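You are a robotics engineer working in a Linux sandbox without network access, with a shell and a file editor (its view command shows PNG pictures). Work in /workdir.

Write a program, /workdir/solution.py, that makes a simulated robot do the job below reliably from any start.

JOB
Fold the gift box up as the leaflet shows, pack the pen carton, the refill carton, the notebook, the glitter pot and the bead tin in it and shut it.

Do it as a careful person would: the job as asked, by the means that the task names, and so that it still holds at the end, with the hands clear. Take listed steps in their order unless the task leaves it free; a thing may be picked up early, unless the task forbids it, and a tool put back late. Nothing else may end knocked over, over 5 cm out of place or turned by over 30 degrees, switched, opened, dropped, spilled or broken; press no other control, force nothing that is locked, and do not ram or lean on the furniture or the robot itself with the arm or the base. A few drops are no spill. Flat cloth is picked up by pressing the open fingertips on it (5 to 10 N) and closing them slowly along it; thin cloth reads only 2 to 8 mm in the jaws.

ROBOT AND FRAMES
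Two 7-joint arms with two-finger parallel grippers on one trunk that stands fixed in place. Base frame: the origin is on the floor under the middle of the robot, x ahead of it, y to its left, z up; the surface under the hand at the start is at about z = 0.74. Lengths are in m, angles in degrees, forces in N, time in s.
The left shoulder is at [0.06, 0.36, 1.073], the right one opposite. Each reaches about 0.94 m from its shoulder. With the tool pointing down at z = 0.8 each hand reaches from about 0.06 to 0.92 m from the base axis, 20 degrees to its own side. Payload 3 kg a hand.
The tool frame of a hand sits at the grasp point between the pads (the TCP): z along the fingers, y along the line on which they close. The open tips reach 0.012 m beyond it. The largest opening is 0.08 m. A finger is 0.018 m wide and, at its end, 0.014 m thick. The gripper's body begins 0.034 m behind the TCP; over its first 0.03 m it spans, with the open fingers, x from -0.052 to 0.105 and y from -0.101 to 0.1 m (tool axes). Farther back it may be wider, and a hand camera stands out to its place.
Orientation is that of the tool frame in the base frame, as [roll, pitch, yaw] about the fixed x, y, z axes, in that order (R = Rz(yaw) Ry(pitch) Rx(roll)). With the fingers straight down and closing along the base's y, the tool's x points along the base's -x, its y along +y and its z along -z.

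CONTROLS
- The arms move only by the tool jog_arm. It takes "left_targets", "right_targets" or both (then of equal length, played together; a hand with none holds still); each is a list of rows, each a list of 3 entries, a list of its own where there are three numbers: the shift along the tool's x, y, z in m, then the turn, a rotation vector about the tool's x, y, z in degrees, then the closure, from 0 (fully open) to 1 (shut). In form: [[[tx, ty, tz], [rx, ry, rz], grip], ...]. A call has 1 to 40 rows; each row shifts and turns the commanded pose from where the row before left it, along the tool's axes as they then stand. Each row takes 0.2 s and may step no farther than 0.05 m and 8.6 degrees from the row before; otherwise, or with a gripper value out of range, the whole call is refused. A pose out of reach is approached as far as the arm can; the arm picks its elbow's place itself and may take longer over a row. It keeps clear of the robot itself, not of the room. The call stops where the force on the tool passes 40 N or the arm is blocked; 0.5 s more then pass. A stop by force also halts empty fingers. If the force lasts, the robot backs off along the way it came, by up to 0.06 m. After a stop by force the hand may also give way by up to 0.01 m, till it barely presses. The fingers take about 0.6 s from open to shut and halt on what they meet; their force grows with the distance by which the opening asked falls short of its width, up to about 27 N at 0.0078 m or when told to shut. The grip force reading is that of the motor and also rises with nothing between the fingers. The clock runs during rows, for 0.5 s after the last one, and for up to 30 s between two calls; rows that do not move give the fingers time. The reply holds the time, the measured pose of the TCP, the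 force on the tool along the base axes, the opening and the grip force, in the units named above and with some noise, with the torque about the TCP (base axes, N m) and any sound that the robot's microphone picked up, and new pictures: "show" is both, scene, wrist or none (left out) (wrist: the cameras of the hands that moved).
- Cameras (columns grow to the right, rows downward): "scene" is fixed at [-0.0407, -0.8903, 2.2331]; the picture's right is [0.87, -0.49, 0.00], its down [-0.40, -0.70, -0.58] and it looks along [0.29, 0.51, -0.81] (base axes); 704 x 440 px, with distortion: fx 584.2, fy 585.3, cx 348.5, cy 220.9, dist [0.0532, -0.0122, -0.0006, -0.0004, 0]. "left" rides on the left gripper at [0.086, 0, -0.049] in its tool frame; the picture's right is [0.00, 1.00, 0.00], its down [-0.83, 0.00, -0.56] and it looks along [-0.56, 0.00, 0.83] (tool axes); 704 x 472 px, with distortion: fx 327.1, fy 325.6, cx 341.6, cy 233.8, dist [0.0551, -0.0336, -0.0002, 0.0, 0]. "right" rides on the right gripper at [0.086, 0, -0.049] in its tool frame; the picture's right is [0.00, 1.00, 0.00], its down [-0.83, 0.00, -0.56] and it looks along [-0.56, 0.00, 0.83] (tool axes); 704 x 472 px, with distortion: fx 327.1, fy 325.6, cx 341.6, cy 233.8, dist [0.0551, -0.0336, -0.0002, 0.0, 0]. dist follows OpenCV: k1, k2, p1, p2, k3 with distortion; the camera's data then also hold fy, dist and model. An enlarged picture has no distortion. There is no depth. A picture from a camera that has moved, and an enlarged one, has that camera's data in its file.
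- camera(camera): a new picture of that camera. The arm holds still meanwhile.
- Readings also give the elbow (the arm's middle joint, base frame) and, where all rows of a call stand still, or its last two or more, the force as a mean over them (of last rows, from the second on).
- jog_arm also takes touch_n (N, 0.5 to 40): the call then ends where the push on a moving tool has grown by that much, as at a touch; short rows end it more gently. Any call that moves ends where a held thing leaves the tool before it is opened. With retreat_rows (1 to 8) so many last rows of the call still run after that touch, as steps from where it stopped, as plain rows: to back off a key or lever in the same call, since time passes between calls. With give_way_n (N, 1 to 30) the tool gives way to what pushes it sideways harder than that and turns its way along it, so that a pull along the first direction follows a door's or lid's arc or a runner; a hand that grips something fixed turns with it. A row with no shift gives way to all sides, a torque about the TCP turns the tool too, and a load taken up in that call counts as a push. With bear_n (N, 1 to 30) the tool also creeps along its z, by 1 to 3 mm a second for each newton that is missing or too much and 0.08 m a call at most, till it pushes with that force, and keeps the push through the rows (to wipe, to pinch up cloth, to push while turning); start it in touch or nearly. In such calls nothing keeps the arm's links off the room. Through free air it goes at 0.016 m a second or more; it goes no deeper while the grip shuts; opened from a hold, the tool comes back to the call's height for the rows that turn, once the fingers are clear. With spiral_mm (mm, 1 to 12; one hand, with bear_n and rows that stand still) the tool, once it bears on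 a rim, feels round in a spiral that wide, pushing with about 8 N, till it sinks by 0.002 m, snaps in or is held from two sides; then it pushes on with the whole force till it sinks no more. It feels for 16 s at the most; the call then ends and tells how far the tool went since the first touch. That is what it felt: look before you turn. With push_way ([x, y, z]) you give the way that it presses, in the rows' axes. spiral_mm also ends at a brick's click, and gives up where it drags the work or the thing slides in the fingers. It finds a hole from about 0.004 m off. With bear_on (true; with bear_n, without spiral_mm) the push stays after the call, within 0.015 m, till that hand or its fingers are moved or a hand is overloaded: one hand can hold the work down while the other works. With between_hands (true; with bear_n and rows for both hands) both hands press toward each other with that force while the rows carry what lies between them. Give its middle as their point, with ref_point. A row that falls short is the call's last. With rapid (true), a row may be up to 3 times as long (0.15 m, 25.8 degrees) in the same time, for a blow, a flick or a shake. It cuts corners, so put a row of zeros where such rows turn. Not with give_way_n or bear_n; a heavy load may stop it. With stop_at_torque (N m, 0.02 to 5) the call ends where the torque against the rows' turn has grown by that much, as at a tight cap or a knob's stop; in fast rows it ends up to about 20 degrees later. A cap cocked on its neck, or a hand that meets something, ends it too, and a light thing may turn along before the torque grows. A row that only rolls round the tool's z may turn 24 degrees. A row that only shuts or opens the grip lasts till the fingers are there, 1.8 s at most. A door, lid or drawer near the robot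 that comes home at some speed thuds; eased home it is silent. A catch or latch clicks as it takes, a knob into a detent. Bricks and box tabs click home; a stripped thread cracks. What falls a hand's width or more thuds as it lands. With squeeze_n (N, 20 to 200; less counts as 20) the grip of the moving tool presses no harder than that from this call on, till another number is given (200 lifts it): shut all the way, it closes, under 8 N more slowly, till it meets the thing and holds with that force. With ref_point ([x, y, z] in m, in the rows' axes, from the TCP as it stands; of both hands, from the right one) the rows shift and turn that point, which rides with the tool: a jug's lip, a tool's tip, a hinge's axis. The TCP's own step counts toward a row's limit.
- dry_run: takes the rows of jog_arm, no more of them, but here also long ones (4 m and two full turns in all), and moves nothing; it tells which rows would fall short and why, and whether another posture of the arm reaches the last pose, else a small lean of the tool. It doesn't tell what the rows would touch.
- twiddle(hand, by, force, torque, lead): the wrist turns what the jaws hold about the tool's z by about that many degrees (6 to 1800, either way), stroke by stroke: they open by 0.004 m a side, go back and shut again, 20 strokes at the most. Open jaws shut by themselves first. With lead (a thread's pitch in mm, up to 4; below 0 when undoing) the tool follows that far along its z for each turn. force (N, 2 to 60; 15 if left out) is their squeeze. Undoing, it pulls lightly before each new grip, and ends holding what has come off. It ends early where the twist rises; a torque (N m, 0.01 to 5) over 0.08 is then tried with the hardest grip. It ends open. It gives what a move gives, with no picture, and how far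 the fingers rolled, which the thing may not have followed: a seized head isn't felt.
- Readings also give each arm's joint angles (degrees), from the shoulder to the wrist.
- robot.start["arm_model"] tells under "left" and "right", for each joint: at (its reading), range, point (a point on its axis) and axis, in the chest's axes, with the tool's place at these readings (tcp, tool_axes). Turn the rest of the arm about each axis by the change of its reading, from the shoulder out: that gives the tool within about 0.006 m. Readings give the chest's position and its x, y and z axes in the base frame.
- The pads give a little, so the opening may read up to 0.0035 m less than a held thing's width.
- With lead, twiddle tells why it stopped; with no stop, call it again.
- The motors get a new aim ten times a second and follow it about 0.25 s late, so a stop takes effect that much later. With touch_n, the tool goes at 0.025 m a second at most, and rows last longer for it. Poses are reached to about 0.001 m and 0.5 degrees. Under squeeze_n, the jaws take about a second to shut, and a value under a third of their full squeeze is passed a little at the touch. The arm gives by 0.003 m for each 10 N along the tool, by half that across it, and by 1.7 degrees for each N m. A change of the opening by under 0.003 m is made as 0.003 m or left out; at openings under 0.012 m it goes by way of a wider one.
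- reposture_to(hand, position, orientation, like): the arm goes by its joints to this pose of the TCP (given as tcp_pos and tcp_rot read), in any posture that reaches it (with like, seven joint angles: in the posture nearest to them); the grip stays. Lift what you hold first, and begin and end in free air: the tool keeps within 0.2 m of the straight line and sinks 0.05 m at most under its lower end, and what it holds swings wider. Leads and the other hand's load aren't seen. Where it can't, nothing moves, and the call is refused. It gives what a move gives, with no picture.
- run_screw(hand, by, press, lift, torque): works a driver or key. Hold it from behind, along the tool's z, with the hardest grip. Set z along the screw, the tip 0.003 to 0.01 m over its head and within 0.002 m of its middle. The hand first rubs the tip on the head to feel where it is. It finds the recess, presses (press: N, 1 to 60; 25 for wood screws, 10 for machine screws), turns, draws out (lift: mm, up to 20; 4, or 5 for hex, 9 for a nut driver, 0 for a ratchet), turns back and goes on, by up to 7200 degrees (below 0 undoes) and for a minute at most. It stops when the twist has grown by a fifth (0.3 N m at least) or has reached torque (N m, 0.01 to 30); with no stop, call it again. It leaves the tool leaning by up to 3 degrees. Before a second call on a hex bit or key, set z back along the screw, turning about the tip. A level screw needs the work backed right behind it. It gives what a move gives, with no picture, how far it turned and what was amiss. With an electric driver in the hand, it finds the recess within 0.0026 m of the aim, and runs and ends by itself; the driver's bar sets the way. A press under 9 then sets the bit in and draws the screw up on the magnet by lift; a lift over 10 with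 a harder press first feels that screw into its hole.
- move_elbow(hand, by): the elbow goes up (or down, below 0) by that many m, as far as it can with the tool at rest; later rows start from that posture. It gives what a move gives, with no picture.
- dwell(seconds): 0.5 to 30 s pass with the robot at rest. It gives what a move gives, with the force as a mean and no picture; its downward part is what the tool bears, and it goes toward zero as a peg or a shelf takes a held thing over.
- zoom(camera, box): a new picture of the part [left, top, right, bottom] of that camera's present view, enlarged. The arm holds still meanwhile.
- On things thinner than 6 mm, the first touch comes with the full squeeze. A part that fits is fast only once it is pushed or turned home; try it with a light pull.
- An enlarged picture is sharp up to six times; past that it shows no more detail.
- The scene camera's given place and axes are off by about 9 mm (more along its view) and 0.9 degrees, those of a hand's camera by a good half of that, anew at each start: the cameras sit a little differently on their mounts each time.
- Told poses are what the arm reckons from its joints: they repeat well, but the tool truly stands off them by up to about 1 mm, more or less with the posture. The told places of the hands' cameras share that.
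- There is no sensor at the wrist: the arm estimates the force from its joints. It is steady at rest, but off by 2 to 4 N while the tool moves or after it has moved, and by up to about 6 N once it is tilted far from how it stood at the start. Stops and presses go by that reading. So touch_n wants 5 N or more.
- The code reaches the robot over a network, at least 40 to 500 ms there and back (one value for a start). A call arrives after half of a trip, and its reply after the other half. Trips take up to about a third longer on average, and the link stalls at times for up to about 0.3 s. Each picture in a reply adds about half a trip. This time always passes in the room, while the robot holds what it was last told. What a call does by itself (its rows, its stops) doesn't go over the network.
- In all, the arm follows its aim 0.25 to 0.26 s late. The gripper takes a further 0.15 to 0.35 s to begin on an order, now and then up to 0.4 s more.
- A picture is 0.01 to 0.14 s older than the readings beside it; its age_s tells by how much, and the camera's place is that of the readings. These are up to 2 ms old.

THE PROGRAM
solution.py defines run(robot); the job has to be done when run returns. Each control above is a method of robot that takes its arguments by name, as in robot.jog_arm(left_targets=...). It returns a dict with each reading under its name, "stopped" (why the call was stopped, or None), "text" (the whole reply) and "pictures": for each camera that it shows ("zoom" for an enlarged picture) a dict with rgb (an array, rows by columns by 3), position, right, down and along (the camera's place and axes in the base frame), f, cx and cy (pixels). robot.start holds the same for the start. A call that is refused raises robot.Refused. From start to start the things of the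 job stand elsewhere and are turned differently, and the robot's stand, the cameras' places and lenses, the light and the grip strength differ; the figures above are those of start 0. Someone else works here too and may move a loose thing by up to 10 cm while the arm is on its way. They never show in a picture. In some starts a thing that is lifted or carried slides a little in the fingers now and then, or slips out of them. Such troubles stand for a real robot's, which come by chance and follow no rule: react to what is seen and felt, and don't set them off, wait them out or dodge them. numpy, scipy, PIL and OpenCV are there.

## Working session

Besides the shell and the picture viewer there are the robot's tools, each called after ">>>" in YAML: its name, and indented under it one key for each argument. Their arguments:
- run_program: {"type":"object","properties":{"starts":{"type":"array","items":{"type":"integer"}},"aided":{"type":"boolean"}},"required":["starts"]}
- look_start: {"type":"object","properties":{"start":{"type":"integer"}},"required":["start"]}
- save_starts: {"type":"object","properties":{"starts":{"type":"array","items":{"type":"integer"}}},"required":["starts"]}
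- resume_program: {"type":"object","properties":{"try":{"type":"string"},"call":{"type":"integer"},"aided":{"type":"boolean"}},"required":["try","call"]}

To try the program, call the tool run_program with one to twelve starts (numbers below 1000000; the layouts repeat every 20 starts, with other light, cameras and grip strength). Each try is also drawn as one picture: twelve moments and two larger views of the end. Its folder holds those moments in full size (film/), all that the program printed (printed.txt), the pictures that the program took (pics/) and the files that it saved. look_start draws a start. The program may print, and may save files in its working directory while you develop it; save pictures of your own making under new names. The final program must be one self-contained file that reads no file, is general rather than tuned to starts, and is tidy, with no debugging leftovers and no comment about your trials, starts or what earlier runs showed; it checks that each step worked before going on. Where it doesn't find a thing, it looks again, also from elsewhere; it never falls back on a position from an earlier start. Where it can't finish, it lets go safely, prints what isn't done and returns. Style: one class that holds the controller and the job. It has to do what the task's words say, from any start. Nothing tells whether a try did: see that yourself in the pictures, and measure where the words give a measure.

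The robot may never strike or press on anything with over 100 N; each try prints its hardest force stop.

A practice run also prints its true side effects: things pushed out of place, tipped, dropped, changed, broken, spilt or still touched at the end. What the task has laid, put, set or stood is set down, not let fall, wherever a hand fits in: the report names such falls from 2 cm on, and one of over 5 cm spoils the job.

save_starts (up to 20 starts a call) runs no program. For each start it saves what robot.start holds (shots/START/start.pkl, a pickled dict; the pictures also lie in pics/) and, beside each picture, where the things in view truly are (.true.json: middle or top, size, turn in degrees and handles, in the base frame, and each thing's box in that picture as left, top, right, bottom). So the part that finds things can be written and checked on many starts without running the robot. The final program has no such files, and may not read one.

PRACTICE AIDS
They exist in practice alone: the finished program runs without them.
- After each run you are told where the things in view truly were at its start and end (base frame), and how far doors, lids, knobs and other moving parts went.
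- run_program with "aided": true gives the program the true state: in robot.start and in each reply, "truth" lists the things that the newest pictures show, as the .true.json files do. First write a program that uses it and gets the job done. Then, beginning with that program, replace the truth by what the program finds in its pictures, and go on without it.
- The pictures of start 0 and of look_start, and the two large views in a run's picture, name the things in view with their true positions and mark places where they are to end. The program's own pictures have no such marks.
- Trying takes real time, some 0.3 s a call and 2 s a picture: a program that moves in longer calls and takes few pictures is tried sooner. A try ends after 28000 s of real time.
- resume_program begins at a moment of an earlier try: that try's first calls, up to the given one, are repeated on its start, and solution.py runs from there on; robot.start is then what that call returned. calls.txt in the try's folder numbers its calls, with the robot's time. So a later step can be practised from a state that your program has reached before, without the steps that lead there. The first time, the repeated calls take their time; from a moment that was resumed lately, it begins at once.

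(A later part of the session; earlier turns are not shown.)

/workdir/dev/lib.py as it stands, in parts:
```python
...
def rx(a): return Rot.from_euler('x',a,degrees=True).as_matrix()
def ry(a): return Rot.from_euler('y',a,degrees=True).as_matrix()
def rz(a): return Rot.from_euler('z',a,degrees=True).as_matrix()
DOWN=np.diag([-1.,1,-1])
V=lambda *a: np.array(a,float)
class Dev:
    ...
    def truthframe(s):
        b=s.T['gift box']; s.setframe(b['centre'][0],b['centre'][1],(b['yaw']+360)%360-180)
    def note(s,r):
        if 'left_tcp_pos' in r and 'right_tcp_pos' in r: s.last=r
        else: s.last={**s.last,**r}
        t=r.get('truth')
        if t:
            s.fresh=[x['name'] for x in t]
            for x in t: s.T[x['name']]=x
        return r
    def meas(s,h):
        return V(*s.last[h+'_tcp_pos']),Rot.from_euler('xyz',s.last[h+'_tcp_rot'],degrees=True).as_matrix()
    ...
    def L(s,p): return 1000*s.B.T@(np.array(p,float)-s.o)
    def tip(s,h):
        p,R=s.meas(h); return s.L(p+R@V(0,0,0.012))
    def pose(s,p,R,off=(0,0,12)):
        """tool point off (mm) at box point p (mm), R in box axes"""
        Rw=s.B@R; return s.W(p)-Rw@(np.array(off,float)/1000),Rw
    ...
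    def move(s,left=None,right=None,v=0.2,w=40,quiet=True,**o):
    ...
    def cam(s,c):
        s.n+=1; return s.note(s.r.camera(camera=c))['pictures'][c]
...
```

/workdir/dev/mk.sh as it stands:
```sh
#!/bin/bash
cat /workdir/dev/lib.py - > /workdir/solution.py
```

>>> run_program:
  starts: [10]
  aided: true

```text
start 10: the program ran to its end; ended at 36 s after 20 calls; force stops 0; side effects: none; picture: runs/008_start10/film.png
truly, at the start (base frame, m): gift box middle [0.576, -0.201, 0.741], turned 178.0 degrees; pen carton middle [0.607, 0.142, 0.768], turned -171.0 degrees; gift box inside top [0.576, -0.203, 0.743], turned 178.0 degrees; refill carton middle [0.606, 0.2, 0.766], turned -168.0 degrees; notebook middle [0.625, 0.298, 0.766], turned -165.0 degrees; glitter pot middle [0.539, 0.256, 0.767], turned -169.0 degrees; bead tin middle [0.524, 0.329, 0.767], turned -169.0 degrees; gift box left side middle [0.692, -0.205, 0.741], turned to 0.0 degrees (shut 90.0, open 0.0); gift box left front ear middle [0.696, -0.083, 0.741], turned to -0.0 degrees (shut 90.0, open 0.0); gift box front wall middle [0.581, -0.08, 0.741], turned to -0.0 degrees (shut 90.0, open 0.0); gift box wall top middle [0.582, -0.053, 0.741], turned to -0.0 degrees (shut 90.0, open 0.0); gift box inner wall middle [0.582, -0.026, 0.741], turned to 0.0 degrees (shut 90.0, open 0.0); gift box leaflet middle [0.902, -0.201, 0.873], turned -90.0 degrees; gift box left back ear middle [0.688, -0.325, 0.741], turned to 0.0 degrees (shut 90.0, open 0.0); gift box back wall middle [0.572, -0.322, 0.741], turned to -0.0 degrees (shut 90.0, open 0.0); order board middle [0.587, 0.245, 0.749], turned -169.0 degrees
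truly, at the end (base frame, m): gift box middle [0.576, -0.201, 0.741], turned 178.0 degrees; pen carton middle [0.607, 0.142, 0.768], turned -171.0 degrees; gift box inside top [0.576, -0.203, 0.743], turned 178.0 degrees; refill carton middle [0.606, 0.2, 0.766], turned -168.0 degrees; notebook middle [0.625, 0.298, 0.766], turned -165.0 degrees; glitter pot middle [0.539, 0.256, 0.767], turned -169.0 degrees; bead tin middle [0.524, 0.329, 0.767], turned -169.0 degrees; gift box right side middle [0.461, -0.197, 0.741], turned to 0.0 degrees (shut 90.0, open 0.0); gift box left side middle [0.692, -0.205, 0.741], turned to 0.0 degrees (shut 90.0, open 0.0); gift box right back ear middle [0.457, -0.317, 0.741], turned to 0.0 degrees (shut 90.0, open 0.0); gift box right front ear middle [0.465, -0.075, 0.741], turned to -0.0 degrees (shut 90.0, open 0.0); gift box front wall middle [0.581, -0.08, 0.741], turned to -0.0 degrees (shut 90.0, open 0.0); gift box left front ear middle [0.696, -0.083, 0.741], turned to -0.0 degrees (shut 90.0, open 0.0); gift box wall top middle [0.582, -0.053, 0.741], turned to -0.0 degrees (shut 90.0, open 0.0); gift box inner wall middle [0.582, -0.026, 0.741], turned to 0.0 degrees (shut 90.0, open 0.0); gift box back wall middle [0.572, -0.322, 0.741], turned to -0.0 degrees (shut 90.0, open 0.0)
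truly, parts that move: gift box left side turns from 90 (shut) to 0 (open) degrees: 0 at the start, 0 to 0 on the way, 0 at the end; gift box left front ear turns from 90 (shut) to 0 (open) degrees: -0 at the start, -0 to -0 on the way, -0 at the end; gift box front wall turns from 90 (shut) to 0 (open) degrees: -0 at the start, -0 to -0 on the way, -0 at the end; gift box wall top turns from 90 (shut) to 0 (open) degrees: -0 at the start, -0 to -0 on the way, -0 at the end; gift box inner wall turns from 90 (shut) to 0 (open) degrees: 0 at the start, 0 to 0 on the way, 0 at the end; gift box left back ear turns from 90 (shut) to 0 (open) degrees: 0 at the start, 0 to 0 on the way, 0 at the end; gift box back wall turns from 90 (shut) to 0 (open) degrees: -0 at the start, -0 to -0 on the way, -0 at the end; gift box right side turns from 90 (shut) to 0 (open) degrees: 0 at the start, 0 to 0 on the way, 0 at the end
  call 2 left off by 0.144
  call 3 left off by 0.0875
bear n 3 t 11.6 l tip [56.3 27.3 87.9] F [1.  0.4 0.7] w 0.08 r tip [-106.1   -0.6    8.3] F [ 0.  -0.8 -1.6] w 0.08
  call 4 stopped: stopped in row 2 (left hand): the arm was blocked (arm near the other arm); the commanded pose is now the measured one
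touchR A [-146.    -0.7    5.6] F [ 0.2 -0.5 -1.6] FL [1.3 1.2 1.3] 0.0 [0.576, -0.201, 0.741]
  call 6 right off by 0.005
-141 A [-146.    -0.7    5.6] F [ 0.2 -0.5 -1.7] FL [1.2 1.2 1.3] 0.0 [0.576, -0.201, 0.741]
  call 7 right off by 0.007
-139 A [-146.    -0.7    5.6] F [ 0.2 -0.5 -1.6] FL [1.2 1.3 1.3] 0.0 [0.576, -0.201, 0.741]
  call 8 right off by 0.008
-138 A [-146.    -0.7    5.6] F [ 0.2 -0.5 -1.6] FL [1.3 1.2 1.3] 0.0 [0.576, -0.201, 0.741]
  call 9 right off by 0.009
-137 A [-146.    -0.7    5.6] F [ 0.2 -0.4 -1.6] FL [1.3 1.3 1.3] 0.0 [0.576, -0.201, 0.741]
  call 10 right off by 0.01
-136 A [-146.    -0.7    5.6] F [ 0.2 -0.5 -1.6] FL [1.3 1.3 1.4] 0.0 [0.576, -0.201, 0.741]
  call 11 right off by 0.01
2 A [-146.    -0.7    5.6] F [ 0.1 -0.5 -1.6] FL [1.3 1.3 1.3] 0.0 [0.576, -0.201, 0.741]
  call 12 right off by 0.0104
4 A [-146.    -0.7    5.6] F [ 0.1 -0.5 -1.6] FL [1.3 1.3 1.3] 0.0 [0.576, -0.201, 0.741]
  call 13 right off by 0.011
6 A [-146.    -0.7    5.6] F [ 0.2 -0.5 -1.6] FL [1.3 1.3 1.3] 0.0 [0.576, -0.201, 0.741]
  call 14 right off by 0.013
10 A [-146.    -0.7    5.6] F [ 0.1 -0.5 -1.6] FL [1.3 1.3 1.3] 0.0 [0.576, -0.201, 0.741]
  call 15 right off by 0.02
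20 A [-146.    -0.7    5.6] F [ 0.1 -0.5 -1.6] FL [1.3 1.3 1.3] 0.0 [0.576, -0.201, 0.741]
  call 16 right off by 0.028
30 A [-146.    -0.7    5.6] F [ 0.2 -0.5 -1.6] FL [1.2 1.2 1.3] 0.0 [0.576, -0.201, 0.741]
  call 17 right off by 0.04
45 A [-146.    -0.7    5.6] F [ 0.1 -0.4 -1.6] FL [1.3 1.3 1.3] 0.0 [0.576, -0.201, 0.741]
pic A [-146.    -0.7    5.6] F [ 0.1 -0.4 -1.6] FL [1.3 1.3 1.3] 0.0 [0.576, -0.201, 0.741]
  call 19 right off by 0.0397
rel A [-171.7   -0.6    1.7] F [ 0.5  0.  -0.4] FL [1.2 1.2 0.9] 0.0 [0.576, -0.201, 0.741]
```

```bash
cd /workdir; dev/mk.sh <<'E'
def run(robot):
    d=Dev(robot)
    R0=rz(90)@DOWN   # tool y -> -X
    def P(w,phi,xb,zb,y=0):
        return d.pose((xb,y,zb),ry(phi)@R0,(0,-w/2,12))+(1-w/80,)
    def st(t):
        p,R=d.meas('right'); w=d.last['right_width']*1000
        print(t,'A',d.L(p+R@V(0,w/2,12)/1000).round(1),'B',d.L(p+R@V(0,-w/2,12)/1000).round(1),'w',round(w,1),d.last['right_finger_force'],'F',(d.B.T@V(*d.last['right_wrist_force'])).round(1),d.T['gift box right side']['now'],d.L(d.T['gift box']['centre']).round(0))
    xb=-62
    d.move(right=[P(80,-2.2,xb,60),P(80,-2.2,xb,6)])
    d.cam('right')
    d.move(right=[P(80,-2.2,xb,-5)],v=0.005,touch_n=8); st('touch')
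    d.move(right=[P(80,-2.2,xb,1)],v=0.005); st('press')
    d.move(right=[P(76,-2.2,xb-2,1)]*3,v=0.005); st('76')
    d.move(right=[P(73,-2.2,xb-3.5,1)]*3,v=0.005); st('73')
    d.cam('right')
    for phi in (-1,0,2,5,10,15):
        d.move(right=[P(73,phi,xb-3.5,1+14*np.sin(np.radians(max(phi,0))))],v=0.01,w=5); st(phi)
    d.cam('right')
    d.move(right=[P(80,15,xb,20)],v=0.03); d.cam('right'); st('rel')
E
```

```text
(no output)
```

>>> run_program:
  starts: [10]
  aided: true

```text
start 10: the program ran to its end; ended at 25 s after 16 calls; force stops 0; side effects: none; picture: runs/009_start10/film.png
truly, at the start (base frame, m): gift box middle [0.576, -0.201, 0.741], turned 178.0 degrees; pen carton middle [0.607, 0.142, 0.768], turned -171.0 degrees; gift box inside top [0.576, -0.203, 0.743], turned 178.0 degrees; refill carton middle [0.606, 0.2, 0.766], turned -168.0 degrees; notebook middle [0.625, 0.298, 0.766], turned -165.0 degrees; glitter pot middle [0.539, 0.256, 0.767], turned -169.0 degrees; bead tin middle [0.524, 0.329, 0.767], turned -169.0 degrees; gift box left side middle [0.692, -0.205, 0.741], turned to 0.0 degrees (shut 90.0, open 0.0); gift box left front ear middle [0.696, -0.083, 0.741], turned to -0.0 degrees (shut 90.0, open 0.0); gift box front wall middle [0.581, -0.08, 0.741], turned to -0.0 degrees (shut 90.0, open 0.0); gift box wall top middle [0.582, -0.053, 0.741], turned to -0.0 degrees (shut 90.0, open 0.0); gift box inner wall middle [0.582, -0.026, 0.741], turned to 0.0 degrees (shut 90.0, open 0.0); gift box leaflet middle [0.902, -0.201, 0.873], turned -90.0 degrees; gift box left back ear middle [0.688, -0.325, 0.741], turned to 0.0 degrees (shut 90.0, open 0.0); gift box back wall middle [0.572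, -0.322, 0.741], turned to -0.0 degrees (shut 90.0, open 0.0); order board middle [0.587, 0.245, 0.749], turned -169.0 degrees
truly, at the end (base frame, m): gift box middle [0.578, -0.201, 0.741], turned 178.0 degrees; pen carton middle [0.607, 0.142, 0.768], turned -171.0 degrees; gift box inside top [0.578, -0.203, 0.743], turned 178.0 degrees; refill carton middle [0.606, 0.2, 0.766], turned -168.0 degrees; notebook middle [0.625, 0.298, 0.766], turned -165.0 degrees; glitter pot middle [0.539, 0.256, 0.767], turned -169.0 degrees; bead tin middle [0.524, 0.329, 0.767], turned -169.0 degrees; gift box right side middle [0.462, -0.197, 0.742], turned to 1.4 degrees (shut 90.0, open 0.0); gift box right back ear middle [0.458, -0.317, 0.742], turned to 0.0 degrees (shut 90.0, open 0.0); gift box right front ear middle [0.467, -0.075, 0.742], turned to -0.0 degrees (shut 90.0, open 0.0); gift box front wall middle [0.582, -0.08, 0.742], turned to 0.0 degrees (shut 90.0, open 0.0); gift box back wall middle [0.574, -0.322, 0.742], turned to 0.0 degrees (shut 90.0, open 0.0); gift box wall top middle [0.583, -0.053, 0.742], turned to -0.0 degrees (shut 90.0, open 0.0); gift box inner wall middle [0.584, -0.026, 0.742], turned to -0.0 degrees (shut 90.0, open 0.0); gift box left side middle [0.694, -0.205, 0.742], turned to 0.0 degrees (shut 90.0, open 0.0); gift box right lid wing middle [0.464, -0.437, 0.742], turned to 0.0 degrees (shut 90.0, open 0.0)
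truly, parts that move: gift box left side turns from 90 (shut) to 0 (open) degrees: 0 at the start, 0 to 0 on the way, 0 at the end; gift box left front ear turns from 90 (shut) to 0 (open) degrees: -0 at the start, -0 to -0 on the way, -0 at the end; gift box front wall turns from 90 (shut) to 0 (open) degrees: -0 at the start, -0 to -0 on the way, 0 at the end; gift box wall top turns from 90 (shut) to 0 (open) degrees: -0 at the start, -0 to -0 on the way, -0 at the end; gift box inner wall turns from 90 (shut) to 0 (open) degrees: 0 at the start, 0 to 0 on the way, -0 at the end; gift box left back ear turns from 90 (shut) to 0 (open) degrees: 0 at the start, 0 to 0 on the way, 0 at the end; gift box back wall turns from 90 (shut) to 0 (open) degrees: -0 at the start, -0 to -0 on the way, 0 at the end; gift box right side turns from 90 (shut) to 0 (open) degrees: 0 at the start, 0 to 1.4 on the way, 1.4 at the end
  call 3 stopped: stopped in row 6 (right hand): the force on the tool changed by as much as was asked; the commanded pose now lies on the row's line, as far along as the tool got
touch A [-142.    -0.1    0.7] B [-62.   -0.1   3.7] w 80.0 0.0 F [ 0.  -0.3  0.7] 0.0 [0. 0. 1.]
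press A [-142.    -0.1    0.6] B [-62.   -0.1   3.2] w 80.0 0.1 F [-1.1 -1.3  7.7] 0.0 [0. 0. 1.]
76 A [-139.9    0.1    0.6] B [-64.    0.2   3.2] w 76.0 0.4 F [-0.6 -0.6  8.4] 0.0 [0. 0. 1.]
73 A [-140.     0.3    0.8] B [-66.2   0.5   3.2] w 73.8 2.7 F [-3.5 -0.5  9.6] 0.0 [-1. -0.  1.]
-1 A [-138.3    0.6    1.1] B [-64.8   0.9   3.1] w 73.5 1.2 F [-1.7  1.5  4.3] 0.5 [1. 0. 1.]
0 A [-138.4    0.6    2.4] B [-64.9   0.9   3.2] w 73.5 1.0 F [-0.6  0.8  3.3] 1.4 [1. 0. 1.]
2 A [-138.2    0.4    5.2] B [-65.1   0.5   3.6] w 73.1 0.1 F [-0.3  1.2  2.6] 1.4 [1. 0. 1.]
5 A [-137.1    0.3    9.5] B [-64.7   0.6   3.9] w 72.7 0.1 F [-1.2 -0.2  3.8] 1.4 [1. 0. 1.]
10 A [-136.4    0.2   17.6] B [-64.6   0.1   5.3] w 72.9 0.0 F [-0.7  2.1  3.4] 1.4 [1. 0. 1.]
15 A [-134.5    0.3   24.5] B [-64.3   0.2   6.2] w 72.5 0.0 F [ 0.5 -0.2  4.1] 1.4 [1. 0. 1.]
rel A [-138.5    0.1   41.3] B [-61.4   0.1  20.7] w 79.8 0.0 F [-0.2 -0.3 -0.3] 1.4 [2. 0. 1.]
```

```bash
cd /workdir; dev/mk.sh <<'E'
def run(robot):
    d=Dev(robot,(0.576,-0.201,-2.0))
    R0=rz(90)@DOWN   # tool y -> -X
    def P(w,phi,xb,zb,y=0,wc=None):
        return d.pose((xb,y,zb),ry(phi)@R0,(0,-w/2,12))+(1-(wc or w)/80,)
    def st(t):
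        p,R=d.meas('right'); w=d.last['right_width']*1000
        print(t,'A',d.L(p+R@V(0,w/2,12)/1000).round(1),'B',d.L(p+R@V(0,-w/2,12)/1000).round(1),'w',round(w,1),d.last['right_finger_force'],'F',(d.B.T@V(*d.last['right_wrist_force'])).round(1),d.T['gift box right side']['now'],d.L(d.T['gift box']['centre']).round(0))
    xb=-62
    d.move(right=[P(80,-1.5,xb,-3)],v=0.005); st('press')
    d.move(right=[P(75,-1.5,xb-2.5,-3,wc=71)]*3,v=0.005); st('71')
    for phi,w in ((0,75),(2,75),(4,75),(7,75),(10,74),(15,73),(20,72),(25,71)):
        d.move(right=[P(w,phi,xb-2.5,-3+14*np.sin(np.radians(max(phi,0))),wc=w-4)],v=0.01,w=5); st(phi)
    d.cam('right')
    d.move(right=[P(80,25,xb-3,10)]*3+[P(80,25,xb-3,20)],v=0.03); d.cam('right'); st('rel')
E
```

```text
(no output)
```

>>> resume_program:
  try: "009_start10"
  call: 3
  aided: true

```text
start 10: the program ran to its end; ended at 28 s after 13 calls; force stops 0; side effects: none; picture: runs/010_start10/film.png
truly, at the start (base frame, m): gift box middle [0.576, -0.201, 0.741], turned 178.0 degrees; pen carton middle [0.607, 0.142, 0.768], turned -171.0 degrees; gift box inside top [0.576, -0.203, 0.743], turned 178.0 degrees; refill carton middle [0.606, 0.2, 0.766], turned -168.0 degrees; notebook middle [0.625, 0.298, 0.766], turned -165.0 degrees; glitter pot middle [0.539, 0.256, 0.767], turned -169.0 degrees; bead tin middle [0.524, 0.329, 0.767], turned -169.0 degrees; gift box left side middle [0.692, -0.205, 0.741], turned to 0.0 degrees (shut 90.0, open 0.0); gift box left front ear middle [0.696, -0.083, 0.741], turned to -0.0 degrees (shut 90.0, open 0.0); gift box front wall middle [0.581, -0.08, 0.741], turned to -0.0 degrees (shut 90.0, open 0.0); gift box wall top middle [0.582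, -0.053, 0.741], turned to -0.0 degrees (shut 90.0, open 0.0); gift box inner wall middle [0.582, -0.026, 0.741], turned to 0.0 degrees (shut 90.0, open 0.0); gift box leaflet middle [0.902, -0.201, 0.873], turned -90.0 degrees; gift box left back ear middle [0.688, -0.325, 0.741], turned to 0.0 degrees (shut 90.0, open 0.0); gift box back wall middle [0.572, -0.322, 0.741], turned to -0.0 degrees (shut 90.0, open 0.0); order board middle [0.587, 0.245, 0.749], turned -169.0 degrees
truly, at the end (base frame, m): gift box middle [0.581, -0.201, 0.741], turned 178.0 degrees; pen carton middle [0.607, 0.142, 0.768], turned -171.0 degrees; gift box inside top [0.581, -0.203, 0.743], turned 178.0 degrees; refill carton middle [0.606, 0.2, 0.766], turned -168.0 degrees; notebook middle [0.625, 0.298, 0.766], turned -165.0 degrees; glitter pot middle [0.539, 0.256, 0.767], turned -169.0 degrees; bead tin middle [0.524, 0.329, 0.767], turned -169.0 degrees; gift box right side middle [0.465, -0.197, 0.742], turned to 1.2 degrees (shut 90.0, open 0.0); gift box right back ear middle [0.461, -0.317, 0.742], turned to 0.2 degrees (shut 90.0, open 0.0); gift box right front ear middle [0.47, -0.074, 0.742], turned to 0.0 degrees (shut 90.0, open 0.0); gift box back wall middle [0.576, -0.322, 0.742], turned to 0.0 degrees (shut 90.0, open 0.0); gift box front wall middle [0.585, -0.08, 0.742], turned to 0.1 degrees (shut 90.0, open 0.0); gift box wall top middle [0.586, -0.053, 0.742], turned to 0.0 degrees (shut 90.0, open 0.0); gift box inner wall middle [0.587, -0.026, 0.742], turned to 0.0 degrees (shut 90.0, open 0.0); gift box left side middle [0.696, -0.205, 0.742], turned to 0.0 degrees (shut 90.0, open 0.0); gift box right lid wing middle [0.466, -0.436, 0.742], turned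 to 0.0 degrees (shut 90.0, open 0.0)
truly, parts that move: gift box left side turns from 90 (shut) to 0 (open) degrees: 0 at the start, 0 to 0 on the way, 0 at the end; gift box left front ear turns from 90 (shut) to 0 (open) degrees: -0 at the start, -0 to -0 on the way, -0 at the end; gift box front wall turns from 90 (shut) to 0 (open) degrees: -0 at the start, -0 to 0.1 on the way, 0.1 at the end; gift box wall top turns from 90 (shut) to 0 (open) degrees: -0 at the start, -0 to -0 on the way, 0 at the end; gift box inner wall turns from 90 (shut) to 0 (open) degrees: 0 at the start, 0 to 0 on the way, 0 at the end; gift box left back ear turns from 90 (shut) to 0 (open) degrees: 0 at the start, 0 to 0 on the way, 0 at the end; gift box back wall turns from 90 (shut) to 0 (open) degrees: -0 at the start, -0 to 0.1 on the way, 0 at the end; gift box right side turns from 90 (shut) to 0 (open) degrees: 0 at the start, 0 to 3.1 on the way, 1.2 at the end
  call 1 right off by 0.006
press A [-142.1    0.     0.7] B [-62.1   0.    3.1] w 80.0 0.1 F [-4.4 -3.2 16.2] 0.0 [0. 0. 1.]
  call 2 right off by 0.006
71 A [-137.     0.5    0.8] B [-65.8   0.5   3.2] w 71.2 0.0 F [-2.6 -1.8 14.9] 0.2 [2. 0. 1.]
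  call 3 right off by 0.0055
0 A [-136.8    0.5    1.9] B [-65.7   0.5   3.1] w 71.1 0.2 F [-4.7 -1.1 12.7] 1.3 [2. 0. 1.]
  call 4 right off by 0.0048
2 A [-136.6    0.7    4. ] B [-65.5   0.8   3. ] w 71.1 0.1 F [-3.1 -1.1 11. ] 3.1 [3. 0. 1.]
  call 5 right off by 0.0046
4 A [-135.9    0.5    6.6] B [-65.4   0.6   3.4] w 70.6 0.0 F [-1.2 -1.9 10.1] 1.2 [3. 0. 1.]
  call 6 right off by 0.0044
7 A [-135.4    0.6   11.2] B [-65.3   0.6   3.8] w 70.5 0.1 F [-2.  -1.8 10.7] 1.2 [3. 0. 1.]
  call 7 right off by 0.0042
10 A [-134.2    0.6   15.2] B [-65.1   0.6   4.5] w 69.9 0.0 F [-4.1  0.2 10.4] 1.2 [3. 0. 1.]
15 A [-132.2    0.2   22.1] B [-64.5   0.5   5.4] w 69.8 0.2 F [-4.1  0.3 10.8] 1.2 [3. 0. 1.]
  call 9 right off by 0.0042
20 A [-129.1    0.6   29.2] B [-65.    0.8   6.9] w 67.9 0.1 F [-1.6  0.8  9.1] 1.2 [2. 0. 1.]
  call 10 right off by 0.0043
25 A [-126.5    0.7   35.8] B [-64.7   0.7   8.1] w 67.7 0.1 F [-1.5  0.9  9.2] 1.2 [2. 0. 1.]
rel A [-137.2   -0.4   54. ] B [-64.9  -0.6  20.4] w 79.7 0.1 F [ 0.3 -0.5 -0.4] 1.2 [5. 0. 1.]
```

```bash
cd /workdir; dev/mk.sh <<'E'
def run(robot):
    d=Dev(robot)
    R0=rz(90)@DOWN   # tool y -> -X
    def st(t):
        print(t,d.tip('right').round(1),'F',(d.B.T@V(*d.last['right_wrist_force'])).round(1),d.T['gift box right side']['now'],d.L(d.T['gift box']['centre']).round(0),d.T['gift box']['yaw'])
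    d.move(right=[d.pose((0,-60,60),R0),d.pose((0,-60,6),R0)])
    d.cam('right')
    for z,x in ((1.5,20),(0,0),(-3,20)):
        x0=d.tip('right')[0]
        d.move(right=[d.pose((x0,-60,z),R0)],v=0.01); st('press')
        d.move(right=[d.pose((x,-60,z),R0)],v=0.02); st('drag')
    d.move(right=[d.pose((20,-60,30),R0)],v=0.05)
    d.truthframe()
    A=(0,40,12); RR=ry(-4)@R0
    # left hand holds, right pushes the edge
    d.move(right=[d.pose((-150,-60,30),RR,A)])
    RL=rx(-10)@rz(-90)@DOWN
    d.move(left=[d.pose((-40,150,200),RL),d.pose((-40,75,20),RL)])
    print(d.last['text'][-900:])
    p,R=d.cmd['left']
    for dy in (0.15,):
        rows=[[(R.T@d.B@V(0,-0.01,0)).tolist(),[0,0,0],0] for i in range(15)]
        r=robot.dry_run(left_targets=rows); print(r)
E
```

```text
(no output)
```

>>> run_program:
  starts: [16]
  aided: true

```text
start 16: the program ran to its end; ended at 19 s after 12 calls; force stops 1, the hardest at 40 N; side effects: none; picture: runs/011_start16/film.png
truly, at the start (base frame, m): gift box middle [0.465, -0.149, 0.741], turned 173.0 degrees; pen carton middle [0.641, 0.237, 0.768], turned -90.0 degrees; gift box inside top [0.465, -0.151, 0.743], turned 173.0 degrees; refill carton middle [0.584, 0.244, 0.766], turned -87.0 degrees; notebook middle [0.489, 0.279, 0.766], turned -84.0 degrees; glitter pot middle [0.518, 0.187, 0.767], turned -88.0 degrees; bead tin middle [0.443, 0.184, 0.767], turned -88.0 degrees; gift box front wall middle [0.48, -0.029, 0.741], turned to -0.0 degrees (shut 90.0, open 0.0); gift box wall top middle [0.484, -0.002, 0.741], turned to -0.0 degrees (shut 90.0, open 0.0); gift box left front ear middle [0.595, -0.042, 0.741], turned to -0.0 degrees (shut 90.0, open 0.0); gift box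 left side middle [0.58, -0.163, 0.741], turned to 0.0 degrees (shut 90.0, open 0.0); gift box inner wall middle [0.487, 0.025, 0.741], turned to 0.0 degrees (shut 90.0, open 0.0); order board middle [0.536, 0.233, 0.749], turned -88.0 degrees; gift box right front ear middle [0.366, -0.013, 0.741], turned to -0.0 degrees (shut 90.0, open 0.0); gift box right side middle [0.35, -0.134, 0.741], turned to 0.0 degrees (shut 90.0, open 0.0); gift box back wall middle [0.45, -0.269, 0.741], turned to -0.0 degrees (shut 90.0, open 0.0)
truly, at the end (base frame, m): gift box middle [0.467, -0.148, 0.741], turned 173.0 degrees; pen carton middle [0.641, 0.237, 0.768], turned -90.0 degrees; gift box inside top [0.467, -0.15, 0.743], turned 173.0 degrees; refill carton middle [0.584, 0.244, 0.766], turned -87.0 degrees; notebook middle [0.489, 0.279, 0.766], turned -84.0 degrees; glitter pot middle [0.518, 0.187, 0.767], turned -88.0 degrees; bead tin middle [0.443, 0.184, 0.767], turned -88.0 degrees; gift box front wall middle [0.482, -0.028, 0.742], turned to 0.1 degrees (shut 90.0, open 0.0); gift box right back ear middle [0.337, -0.253, 0.742], turned to 0.1 degrees (shut 90.0, open 0.0); gift box right side middle [0.352, -0.133, 0.742], turned to 0.1 degrees (shut 90.0, open 0.0); gift box wall top middle [0.485, -0.001, 0.742], turned to -0.0 degrees (shut 90.0, open 0.0); gift box right front ear middle [0.367, -0.012, 0.742], turned to -0.0 degrees (shut 90.0, open 0.0); gift box inner wall middle [0.489, 0.026, 0.742], turned to -0.0 degrees (shut 90.0, open 0.0); gift box back wall middle [0.452, -0.268, 0.742], turned to 0.0 degrees (shut 90.0, open 0.0); gift box left front ear middle [0.597, -0.041, 0.742], turned to -0.0 degrees (shut 90.0, open 0.0); gift box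 left side middle [0.582, -0.162, 0.742], turned to 0.1 degrees (shut 90.0, open 0.0)
truly, parts that move: gift box front wall turns from 90 (shut) to 0 (open) degrees: -0 at the start, -0 to 0.1 on the way, 0.1 at the end; gift box wall top turns from 90 (shut) to 0 (open) degrees: -0 at the start, -0 to -0 on the way, -0 at the end; gift box left front ear turns from 90 (shut) to 0 (open) degrees: -0 at the start, -0 to -0 on the way, -0 at the end; gift box left side turns from 90 (shut) to 0 (open) degrees: 0 at the start, 0 to 0.1 on the way, 0.1 at the end; gift box inner wall turns from 90 (shut) to 0 (open) degrees: 0 at the start, 0 to 0 on the way, -0 at the end; gift box right front ear turns from 90 (shut) to 0 (open) degrees: -0 at the start, -0 to -0 on the way, -0 at the end; gift box right side turns from 90 (shut) to 0 (open) degrees: 0 at the start, 0 to 0.1 on the way, 0.1 at the end; gift box back wall turns from 90 (shut) to 0 (open) degrees: -0 at the start, -0 to 0.1 on the way, 0 at the end
8]}, {'name': 'gift box inside', 'top': [0.467, -0.15, 0.743], 'size': [0.156, 0.156], 'yaw': 173.0}, {'name': 'refill carton', 'centre': [0.584, 0.244, 0.766], 'size': [0.118, 0.022, 0.017], 'yaw': -87.0, 'tilt': 0, 'foot_top_z': [0.758, 0.775]}, {'name': 'notebook', 'centre': [0.489, 0.279, 0.766], 'size': [0.054, 0.076, 0.017], 'yaw': -84.0, 'tilt': 0, 'foot_top_z': [0.758, 0.775]}, {'name': 'glitter pot', 'centre': [0.518, 0.187, 0.767], 'size': [0.035, 0.035, 0.019], 'yaw': -88.0, 'tilt': 0, 'foot_top_z': [0.758, 0.777]}, {'name': 'bead tin', 'centre': [0.443, 0.184, 0.767], 'size': [0.041, 0.041, 0.019], 'yaw': -88.0, 'tilt': 0, 'foot_top_z': [0.758, 0.777]}, {'name': 'gift box front wall', 'centre': [0.482, -0.028, 0.742], 'moves': 'turns', 'axis': [0.99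, -0.12, 0.0], 'pivot': [0.479, -0.052, 0.741], 'now': 0.1, 'shut_open': [90.0, 0.0]}, {'name': 'gift box right side', 'centre': [0.352, -0.133, 0.742], 'moves': 'turns', 'axis': [0.12, 0.99, 0.0], 'pivot': [0.376, -0.136, 0.741], 'now': 0.1, 'shut_open': [90.0, 0.0]}, {'name': 'gift box right back ear', 'centre': [0.337, -0.253, 0.742], 'handles': [[0.339, -0.274, 0.742]], 'moves': 'turns', 'axis': [-0.99, 0.12, 0.0], 'pivot': [0.34, -0.226, 0.742], 'now': 0.1, 'shut_open': [90.0, 0.0]}, {'name': 'gift box wall top', 'centre': [0.485, -0.001, 0.742], 'moves': 'turns', 'axis': [0.99, -0.12, 0.0], 'pivot': [0.485, -0.004, 0.742], 'now': -0.0, 'shut_open': [90.0, 0.0]}, {'name': 'gift box right front ear', 'centre': [0.367, -0.012, 0.742], 'handles': [[0.375, 0.01, 0.742]], 'moves': 'turns', 'axis': [0.99, -0.12, 0.0], 'pivot': [0.363, -0.041, 0.742], 'now': -0.0, 'shut_open': [90.0, 0.0]}, {'name': 'gift box inner wall', 'centre': [0.489, 0.026, 0.742], 'handles': [[0.491, 0.041, 0.742]], 'moves': 'turns', 'axis': [0.99, -0.12, 0.0], 'pivot': [0.486, 0.002, 0.742], 'now': -0.0, 'shut_open': [90.0, 0.0]}, {'name': 'gift box back wall', 'centre': [0.452, -0.268, 0.742], 'moves': 'turns', 'axis': [-0.99, 0.12, 0.0], 'pivot': [0.455, -0.244, 0.741], 'now': 0.0, 'shut_open': [90.0, 0.0]}, {'name': 'gift box left front ear', 'centre': [0.597, -0.041, 0.742], 'handles': [[0.59, -0.017, 0.742]], 'moves': 'turns', 'axis': [0.99, -0.12, 0.0], 'pivot': [0.594, -0.07, 0.742], 'now': -0.0, 'shut_open': [90.0, 0.0]}, {'name': 'gift box left side', 'centre': [0.582, -0.162, 0.742], 'moves': 'turns', 'axis': [-0.12, -0.99, 0.0], 'pivot': [0.558, -0.159, 0.741], 'now': 0.1, 'shut_open': [90.0, 0.0]}], 'pictures': {}}
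```

```bash
cd /workdir; cut -c1-700 runs/011_start16/printed.txt
```

```text
press [  0.3 -60.    3. ] F [-2.8 -0.8  4.3] 0.0 [0. 0. 1.] 173.0
drag [ 19.7 -59.5   2.9] F [-3.1 -0.3  4.6] 0.0 [8. 1. 1.] 173.0
press [ 19.7 -59.5   2.8] F [-3.8 -1.1  7.7] 0.0 [8. 1. 1.] 173.0
drag [  2.4 -59.5   3. ] F [ 3.3 -0.1  5.7] 0.1 [-1.  1.  1.] 173.0
  call 7 right off by 0.0058
press [  2.4 -59.5   2.8] F [-4.9 -1.5 15.9] 0.1 [-1.  1.  1.] 173.0
  call 8 stopped: stopped in row 3 (right hand): the force on the tool passed its limit at 40 N (the readings are from after the stop); the commanded pose is now the measured one
drag [  5.4 -59.6   3.2] F [-0.   1.   0.4] 0.1 [2. 1. 1.] 173.0
time_s: 19.1
left_tcp_pos: [0.4368, -0.0676, 0.7723]
left_tcp_rot: [180.0, 9.9, 83.1]
left_wrist_force: [-0.3, 3.4, 0.7]
left_moment: [-0.27, -0.05, -0.11]
left_width: 0.08
left_finger_force: 0.0
left_joint angles: [34.0, 33.7, 13.0, 125.4, 2.4, 15.6, -54.6]
left_elbow: [0.25, 0.2091, 1.291]
right_tcp_pos: [0.3496, -0.194, 0.7848]
right_tcp_rot: [-176.0, 0.2, -96.8]
right_wrist_force: [-1.4, -0.2, -0.7]
right_moment: [-0.14, -0.29, 0.04]
right_width: 0.08
right_finger_force: 0.1
right_joint angles: [39.9, 11.2, -13.0, 167.0, -17.8, -1.4, -38.2]
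right_elbow: [0.1791, -0.2841, 1.367]
left joints allow a turn about the tool's z of: [200.0, -190.0]
chest position: [-0.0003, -0.0, 1.0731]
chest axes: [[1.0, 0.0, 0.0002], [0.0, 1.0, 0.0], [-0.0002, 0.0, 1.0]]
stops so far: 1, the hardest at 40 N
{'stopped': None, 'text': 'left hand would fall short: row 11, 12, 13, 14, 15 (row 11: the arm would meet the other arm; short by 0.01 m and 0.0 degrees; no clear posture reaches the last pose from here; it does with the tool turned by [4.0, 29.0, -5.0] degrees about the base axes)', 'left hand would fall short': 'row 11, 12, 13, 14, 15 (row 11: the arm would meet the other arm; short by 0.01 m and 0.0 degrees; no clear posture reaches the last pose from here; it does with the tool turned by [4.0, 29.0, -5.0] degrees about the base axes)', 'truth': [{'name': 'gift box', 'centre': [0.467, -0.148, 0.741], 'size': [0.183, 0.193, 0.003], 'yaw': 173.0, 'tilt': 0, 'foot_top_z': [0.74, 0.743]}, {'n
```

```bash
cd /workdir; dev/mk.sh <<'E'
def run(robot):
    d=Dev(robot)
    R0=rz(90)@DOWN   # tool y -> -X
    def P(w,phi,xb,zb,y=0,wc=None):
        return d.pose((xb,y,zb),ry(phi)@R0,(0,-w/2,12))+(1-(wc or w)/80,)
    def st(t):
        p,R=d.meas('right'); w=d.last['right_width']*1000
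        print(t,'A',d.L(p+R@V(0,w/2,12)/1000).round(1),'B',d.L(p+R@V(0,-w/2,12)/1000).round(1),'w',round(w,1),d.last['right_finger_force'],'F',(d.B.T@V(*d.last['right_wrist_force'])).round(1),'M',(d.B.T@V(*d.last['right_moment']))[1].round(2),d.T['gift box right side']['now'],d.L(d.T['gift box']['centre']).round(0))
    xb=-63
    d.move(right=[P(80,0,xb,60),P(80,0,xb,6)])
    d.cam('right')
    d.move(right=[P(80,0,xb,-4)],v=0.01); st('press')
    for wc in (77,74,71):
        d.move(right=[P(80,0,xb,-4,wc=wc)]*2,v=0.005); st(wc)
        d.note(robot.dwell(seconds=2)); st('dwell')
    for phi in (1,2,3,4,6,8):
        d.move(right=[P(80,phi,xb,-4,wc=71)],v=0.01,w=5); st(phi)
    d.cam('right')
E
```

```text
(no output)
```

>>> run_program:
  starts: [10]
  aided: true

```text
start 10: the program ran to its end; ended at 32 s after 16 calls; force stops 0; side effects: gift box is still touched; picture: runs/012_start10/film.png
truly, at the start (base frame, m): gift box middle [0.576, -0.201, 0.741], turned 178.0 degrees; pen carton middle [0.607, 0.142, 0.768], turned -171.0 degrees; gift box inside top [0.576, -0.203, 0.743], turned 178.0 degrees; refill carton middle [0.606, 0.2, 0.766], turned -168.0 degrees; notebook middle [0.625, 0.298, 0.766], turned -165.0 degrees; glitter pot middle [0.539, 0.256, 0.767], turned -169.0 degrees; bead tin middle [0.524, 0.329, 0.767], turned -169.0 degrees; gift box left side middle [0.692, -0.205, 0.741], turned to 0.0 degrees (shut 90.0, open 0.0); gift box left front ear middle [0.696, -0.083, 0.741], turned to -0.0 degrees (shut 90.0, open 0.0); gift box front wall middle [0.581, -0.08, 0.741], turned to -0.0 degrees (shut 90.0, open 0.0); gift box wall top middle [0.582, -0.053, 0.741], turned to -0.0 degrees (shut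 90.0, open 0.0); gift box inner wall middle [0.582, -0.026, 0.741], turned to 0.0 degrees (shut 90.0, open 0.0); gift box leaflet middle [0.902, -0.201, 0.873], turned -90.0 degrees; gift box left back ear middle [0.688, -0.325, 0.741], turned to 0.0 degrees (shut 90.0, open 0.0); gift box back wall middle [0.572, -0.322, 0.741], turned to -0.0 degrees (shut 90.0, open 0.0); order board middle [0.587, 0.245, 0.749], turned -169.0 degrees
truly, at the end (base frame, m): gift box middle [0.575, -0.2, 0.741], turned 178.0 degrees; pen carton middle [0.607, 0.142, 0.768], turned -171.0 degrees; gift box inside top [0.575, -0.202, 0.743], turned 178.0 degrees; refill carton middle [0.606, 0.2, 0.766], turned -168.0 degrees; notebook middle [0.625, 0.298, 0.766], turned -165.0 degrees; glitter pot middle [0.539, 0.256, 0.767], turned -169.0 degrees; bead tin middle [0.524, 0.329, 0.767], turned -169.0 degrees; gift box right side middle [0.46, -0.197, 0.741], turned to 0.0 degrees (shut 90.0, open 0.0); gift box right back ear middle [0.456, -0.317, 0.742], turned to 0.0 degrees (shut 90.0, open 0.0); gift box right front ear middle [0.464, -0.074, 0.742], turned to 0.0 degrees (shut 90.0, open 0.0); gift box front wall middle [0.579, -0.08, 0.742], turned to 0.0 degrees (shut 90.0, open 0.0); gift box back wall middle [0.571, -0.321, 0.741], turned to 0.0 degrees (shut 90.0, open 0.0); gift box wall top middle [0.58, -0.052, 0.742], turned to 0.0 degrees (shut 90.0, open 0.0); gift box inner wall middle [0.581, -0.025, 0.742], turned to 0.0 degrees (shut 90.0, open 0.0); gift box left side middle [0.691, -0.204, 0.741], turned to 0.0 degrees (shut 90.0, open 0.0); gift box right lid wing middle [0.461, -0.436, 0.741], turned to 0.0 degrees (shut 90.0, open 0.0)
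truly, parts that move: gift box left side turns from 90 (shut) to 0 (open) degrees: 0 at the start, 0 to 0 on the way, 0 at the end; gift box left front ear turns from 90 (shut) to 0 (open) degrees: -0 at the start, -0 to -0 on the way, -0 at the end; gift box front wall turns from 90 (shut) to 0 (open) degrees: -0 at the start, -0 to -0 on the way, 0 at the end; gift box wall top turns from 90 (shut) to 0 (open) degrees: -0 at the start, -0 to -0 on the way, 0 at the end; gift box inner wall turns from 90 (shut) to 0 (open) degrees: 0 at the start, 0 to 0 on the way, 0 at the end; gift box left back ear turns from 90 (shut) to 0 (open) degrees: 0 at the start, 0 to 0 on the way, 0 at the end; gift box back wall turns from 90 (shut) to 0 (open) degrees: -0 at the start, -0 to -0 on the way, 0 at the end; gift box right side turns from 90 (shut) to 0 (open) degrees: 0 at the start, 0 to 8.9 on the way, 0 at the end
  call 3 right off by 0.0061
press A [-141.7    0.3    1.3] B [-62.7   0.2   2.9] w 79.0 0.0 F [-5.7 -1.7 14.2] M -0.62 0.0 [1. 0. 1.]
  call 4 right off by 0.0061
77 A [-141.7    0.4    1.3] B [-62.8   0.3   2.9] w 79.0 0.1 F [-5.5 -1.6 13.7] M -0.62 0.0 [1. 0. 1.]
dwell A [-141.6    0.5    1.3] B [-62.7   0.2   2.9] w 79.0 0.0 F [-5.3 -1.4 13.6] M -0.62 0.0 [1. 0. 1.]
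  call 5 right off by 0.0066
74 A [-139.3    0.7    1.8] B [-63.6   0.4   3. ] w 75.7 3.8 F [-2.8 -2.4 14.2] M -0.6 0.0 [0. 0. 1.]
dwell A [-139.3    0.7    1.8] B [-63.6   0.4   3. ] w 75.7 4.0 F [-2.7 -2.2 14.2] M -0.59 0.0 [0. 0. 1.]
  call 6 right off by 0.0063
71 A [-139.1    0.8    1.4] B [-64.1   0.6   3. ] w 75.0 10.0 F [-2.4 -2.  14.2] M -0.47 0.0 [0. 0. 1.]
dwell A [-139.     0.8    1.4] B [-64.    0.6   3. ] w 75.0 9.5 F [-2.4 -1.9 14.4] M -0.49 0.0 [0. 0. 1.]
  call 7 right off by 0.0064
1 A [-139.     0.8    2.7] B [-64.1   0.5   3.1] w 74.9 9.4 F [-3.  -2.3 13.8] M -0.51 1.5 [0. 0. 1.]
  call 8 right off by 0.0065
2 A [-138.8    0.7    4.2] B [-64.1   0.5   3.2] w 74.7 9.6 F [-2.2 -2.6 12.1] M -0.53 3.2 [0. 0. 1.]
  call 9 right off by 0.0063
3 A [-138.8    1.1    5.3] B [-64.1   0.9   3.1] w 74.7 9.3 F [-3.  -2.2 14.5] M -0.75 4.6 [0. 0. 1.]
  call 10 right off by 0.0063
4 A [-138.6    1.     6.5] B [-64.1   0.8   3.3] w 74.6 9.1 F [-2.6 -0.7 12.1] M -0.72 6.0 [0. 0. 1.]
  call 11 right off by 0.0064
6 A [-138.4    0.8    9.2] B [-64.2   0.6   3.6] w 74.4 8.6 F [-3.6 -1.  13.6] M -0.84 8.9 [0. 0. 1.]
  call 12 right off by 0.0067
8 A [-135.3    1.3   11.8] B [-65.3   1.1   3.7] w 70.5 0.1 F [-2.5 -0.9 14.1] M -0.71 0.0 [-1.  1.  1.]
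```

```bash
cd /workdir; cat >> dev/lib.py <<'E'
E
dev/mk.sh <<'E'
def run(robot):
    d=Dev(robot,(0.576,-0.201,-2.0))
    R0=rz(90)@DOWN   # tool y -> -X
    def P(w,phi,xb,zb,y=0,wc=None):
        return d.pose((xb,y,zb),ry(phi)@R0,(0,-w/2,12))+(1-(wc or w)/80,)
    def st(t):
        p,R=d.meas('right'); w=d.last['right_width']*1000
        print(t,'A',d.L(p+R@V(0,w/2,12)/1000).round(1),'B',d.L(p+R@V(0,-w/2,12)/1000).round(1),'w',round(w,1),d.last['right_finger_force'],'F',(d.B.T@V(*d.last['right_wrist_force'])).round(1),'M',(d.B.T@V(*d.last['right_moment']))[1].round(2),d.T['gift box right side']['now'],d.L(d.T['gift box']['centre']).round(0))
    xb=-63
    d.move(right=[P(80,-0.4,xb,-7)],v=0.01); st('press')
    for wc in (73,69.5):
        d.move(right=[P(80,-0.4,xb,-7,wc=wc)]*2,v=0.005); st(wc)
    for phi in (2,4,6,8,10,13,16,20,25):
        wc=69.5 if phi<12 else 66.4
        d.move(right=[P(80,phi,xb,-7+14*np.sin(np.radians(phi)),wc=wc)],v=0.02,w=10); st(phi)
    d.cam('right')
    d.move(right=[P(80,25,xb,4)]*4,v=0.02); st('open')
    d.move(right=[P(80,25,xb,30)],v=0.05); st('up')
E
```

```text
(no output)
```

>>> resume_program:
  try: "012_start10"
  call: 2
  aided: true

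```text
start 10: the program ran to its end; ended at 30 s after 15 calls; force stops 0; side effects: none; picture: runs/013_start10/film.png
truly, at the start (base frame, m): gift box middle [0.576, -0.201, 0.741], turned 178.0 degrees; pen carton middle [0.607, 0.142, 0.768], turned -171.0 degrees; gift box inside top [0.576, -0.203, 0.743], turned 178.0 degrees; refill carton middle [0.606, 0.2, 0.766], turned -168.0 degrees; notebook middle [0.625, 0.298, 0.766], turned -165.0 degrees; glitter pot middle [0.539, 0.256, 0.767], turned -169.0 degrees; bead tin middle [0.524, 0.329, 0.767], turned -169.0 degrees; gift box left side middle [0.692, -0.205, 0.741], turned to 0.0 degrees (shut 90.0, open 0.0); gift box left front ear middle [0.696, -0.083, 0.741], turned to -0.0 degrees (shut 90.0, open 0.0); gift box front wall middle [0.581, -0.08, 0.741], turned to -0.0 degrees (shut 90.0, open 0.0); gift box wall top middle [0.582, -0.053, 0.741], turned to -0.0 degrees (shut 90.0, open 0.0); gift box inner wall middle [0.582, -0.026, 0.741], turned to 0.0 degrees (shut 90.0, open 0.0); gift box leaflet middle [0.902, -0.201, 0.873], turned -90.0 degrees; gift box left back ear middle [0.688, -0.325, 0.741], turned to 0.0 degrees (shut 90.0, open 0.0); gift box back wall middle [0.572, -0.322, 0.741], turned to -0.0 degrees (shut 90.0, open 0.0); order board middle [0.587, 0.245, 0.749], turned -169.0 degrees
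truly, at the end (base frame, m): gift box middle [0.579, -0.2, 0.741], turned 178.0 degrees; pen carton middle [0.607, 0.142, 0.768], turned -171.0 degrees; gift box inside top [0.579, -0.202, 0.743], turned 178.0 degrees; refill carton middle [0.606, 0.2, 0.766], turned -168.0 degrees; notebook middle [0.625, 0.298, 0.766], turned -165.0 degrees; glitter pot middle [0.539, 0.256, 0.767], turned -169.0 degrees; bead tin middle [0.524, 0.329, 0.767], turned -169.0 degrees; gift box right side middle [0.464, -0.196, 0.744], turned to 6.3 degrees (shut 90.0, open 0.0); gift box right back ear middle [0.46, -0.316, 0.744], turned to 0.1 degrees (shut 90.0, open 0.0); gift box right front ear middle [0.469, -0.074, 0.744], turned to 0.0 degrees (shut 90.0, open 0.0); gift box back wall middle [0.575, -0.321, 0.742], turned to 0.1 degrees (shut 90.0, open 0.0); gift box front wall middle [0.584, -0.08, 0.742], turned to 0.2 degrees (shut 90.0, open 0.0); gift box wall top middle [0.585, -0.052, 0.742], turned to -0.0 degrees (shut 90.0, open 0.0); gift box inner wall middle [0.586, -0.025, 0.742], turned to -0.0 degrees (shut 90.0, open 0.0); gift box left side middle [0.695, -0.205, 0.742], turned to 0.0 degrees (shut 90.0, open 0.0); gift box right lid wing middle [0.465, -0.436, 0.742], turned to 0.0 degrees (shut 90.0, open 0.0)
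truly, parts that move: gift box left side turns from 90 (shut) to 0 (open) degrees: 0 at the start, 0 to 0 on the way, 0 at the end; gift box left front ear turns from 90 (shut) to 0 (open) degrees: -0 at the start, -0 to -0 on the way, -0 at the end; gift box front wall turns from 90 (shut) to 0 (open) degrees: -0 at the start, -0 to 0.2 on the way, 0.2 at the end; gift box wall top turns from 90 (shut) to 0 (open) degrees: -0 at the start, -0 to -0 on the way, -0 at the end; gift box inner wall turns from 90 (shut) to 0 (open) degrees: 0 at the start, 0 to 0 on the way, -0 at the end; gift box left back ear turns from 90 (shut) to 0 (open) degrees: 0 at the start, 0 to 0.1 on the way, 0.1 at the end; gift box back wall turns from 90 (shut) to 0 (open) degrees: -0 at the start, -0 to 0.1 on the way, 0.1 at the end; gift box right side turns from 90 (shut) to 0 (open) degrees: 0 at the start, 0 to 25.6 on the way, 6.3 at the end
  call 1 right off by 0.009
press A [-141.4    0.5    0.6] B [-62.5   0.1   2.8] w 78.9 0.0 F [-5.4 -3.7 21.4] M -0.67 0.0 [1. 0. 1.]
  call 2 right off by 0.0093
73 A [-138.7    1.1    0.7] B [-63.    0.7   2.9] w 75.7 6.7 F [-2.7 -3.5 21.4] M -0.54 0.0 [0. 0. 1.]
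  call 3 right off by 0.0092
69.5 A [-138.4    1.1    0.7] B [-63.5   0.8   2.8] w 75.0 15.4 F [-3.  -2.9 21.2] M -0.53 0.0 [0. 0. 1.]
  call 4 right off by 0.0087
2 A [-138.7    1.1    3.7] B [-63.8   0.8   3.1] w 74.9 14.3 F [-1.4 -3.1 18.1] M -0.83 3.3 [0. 0. 1.]
  call 5 right off by 0.008
4 A [-138.4    1.     6. ] B [-63.7   0.9   3.2] w 74.7 13.8 F [-1.3 -1.2 16.8] M -0.9 6.3 [0. 0. 1.]
  call 6 right off by 0.0075
6 A [-138.2    1.1    8.6] B [-63.9   1.    3.3] w 74.4 13.0 F [-2.3 -2.2 15.7] M -0.84 9.4 [0. 0. 1.]
  call 7 right off by 0.0074
8 A [-137.5    1.3   11.5] B [-63.9   1.1   3.6] w 74.0 11.8 F [-1.7 -1.5 13.8] M -0.93 12.7 [0. 0. 1.]
  call 8 right off by 0.0067
10 A [-136.7    1.1   13.8] B [-63.7   1.    3.6] w 73.7 11.7 F [-1.1 -1.9 12.6] M -1.09 15.8 [0. 0. 1.]
  call 9 right off by 0.0063
13 A [-135.3    1.2   18.1] B [-67.    1.2   4.3] w 69.7 7.3 F [-3.2 -0.4 14.7] M -0.73 21.0 [0. 0. 1.]
  call 10 right off by 0.0059
16 A [-133.7    1.3   22.1] B [-66.7   1.3   4.9] w 69.2 5.9 F [-4.1 -0.1 14.4] M -0.85 25.6 [1. 0. 1.]
  call 11 right off by 0.0064
20 A [-129.4    0.8   28.2] B [-67.3   1.    6.5] w 65.8 0.1 F [-1.   1.2 11.2] M -0.52 6.3 [0. 0. 1.]
  call 12 right off by 0.006
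25 A [-126.9    0.9   34.6] B [-66.9   1.1   7.9] w 65.7 0.0 F [-0.8 -0.5 11.8] M -0.5 6.3 [0. 0. 1.]
open A [-134.7    1.2   40.8] B [-63.3   1.5   8.2] w 78.5 0.0 F [-1.6  1.5  9.1] M -0.45 6.3 [3. 1. 1.]
up A [-135.5    0.    64.6] B [-63.4   0.2  30.7] w 79.7 0.0 F [ 1.2  0.1 -0.2] M 0.07 6.3 [3. 1. 1.]
```

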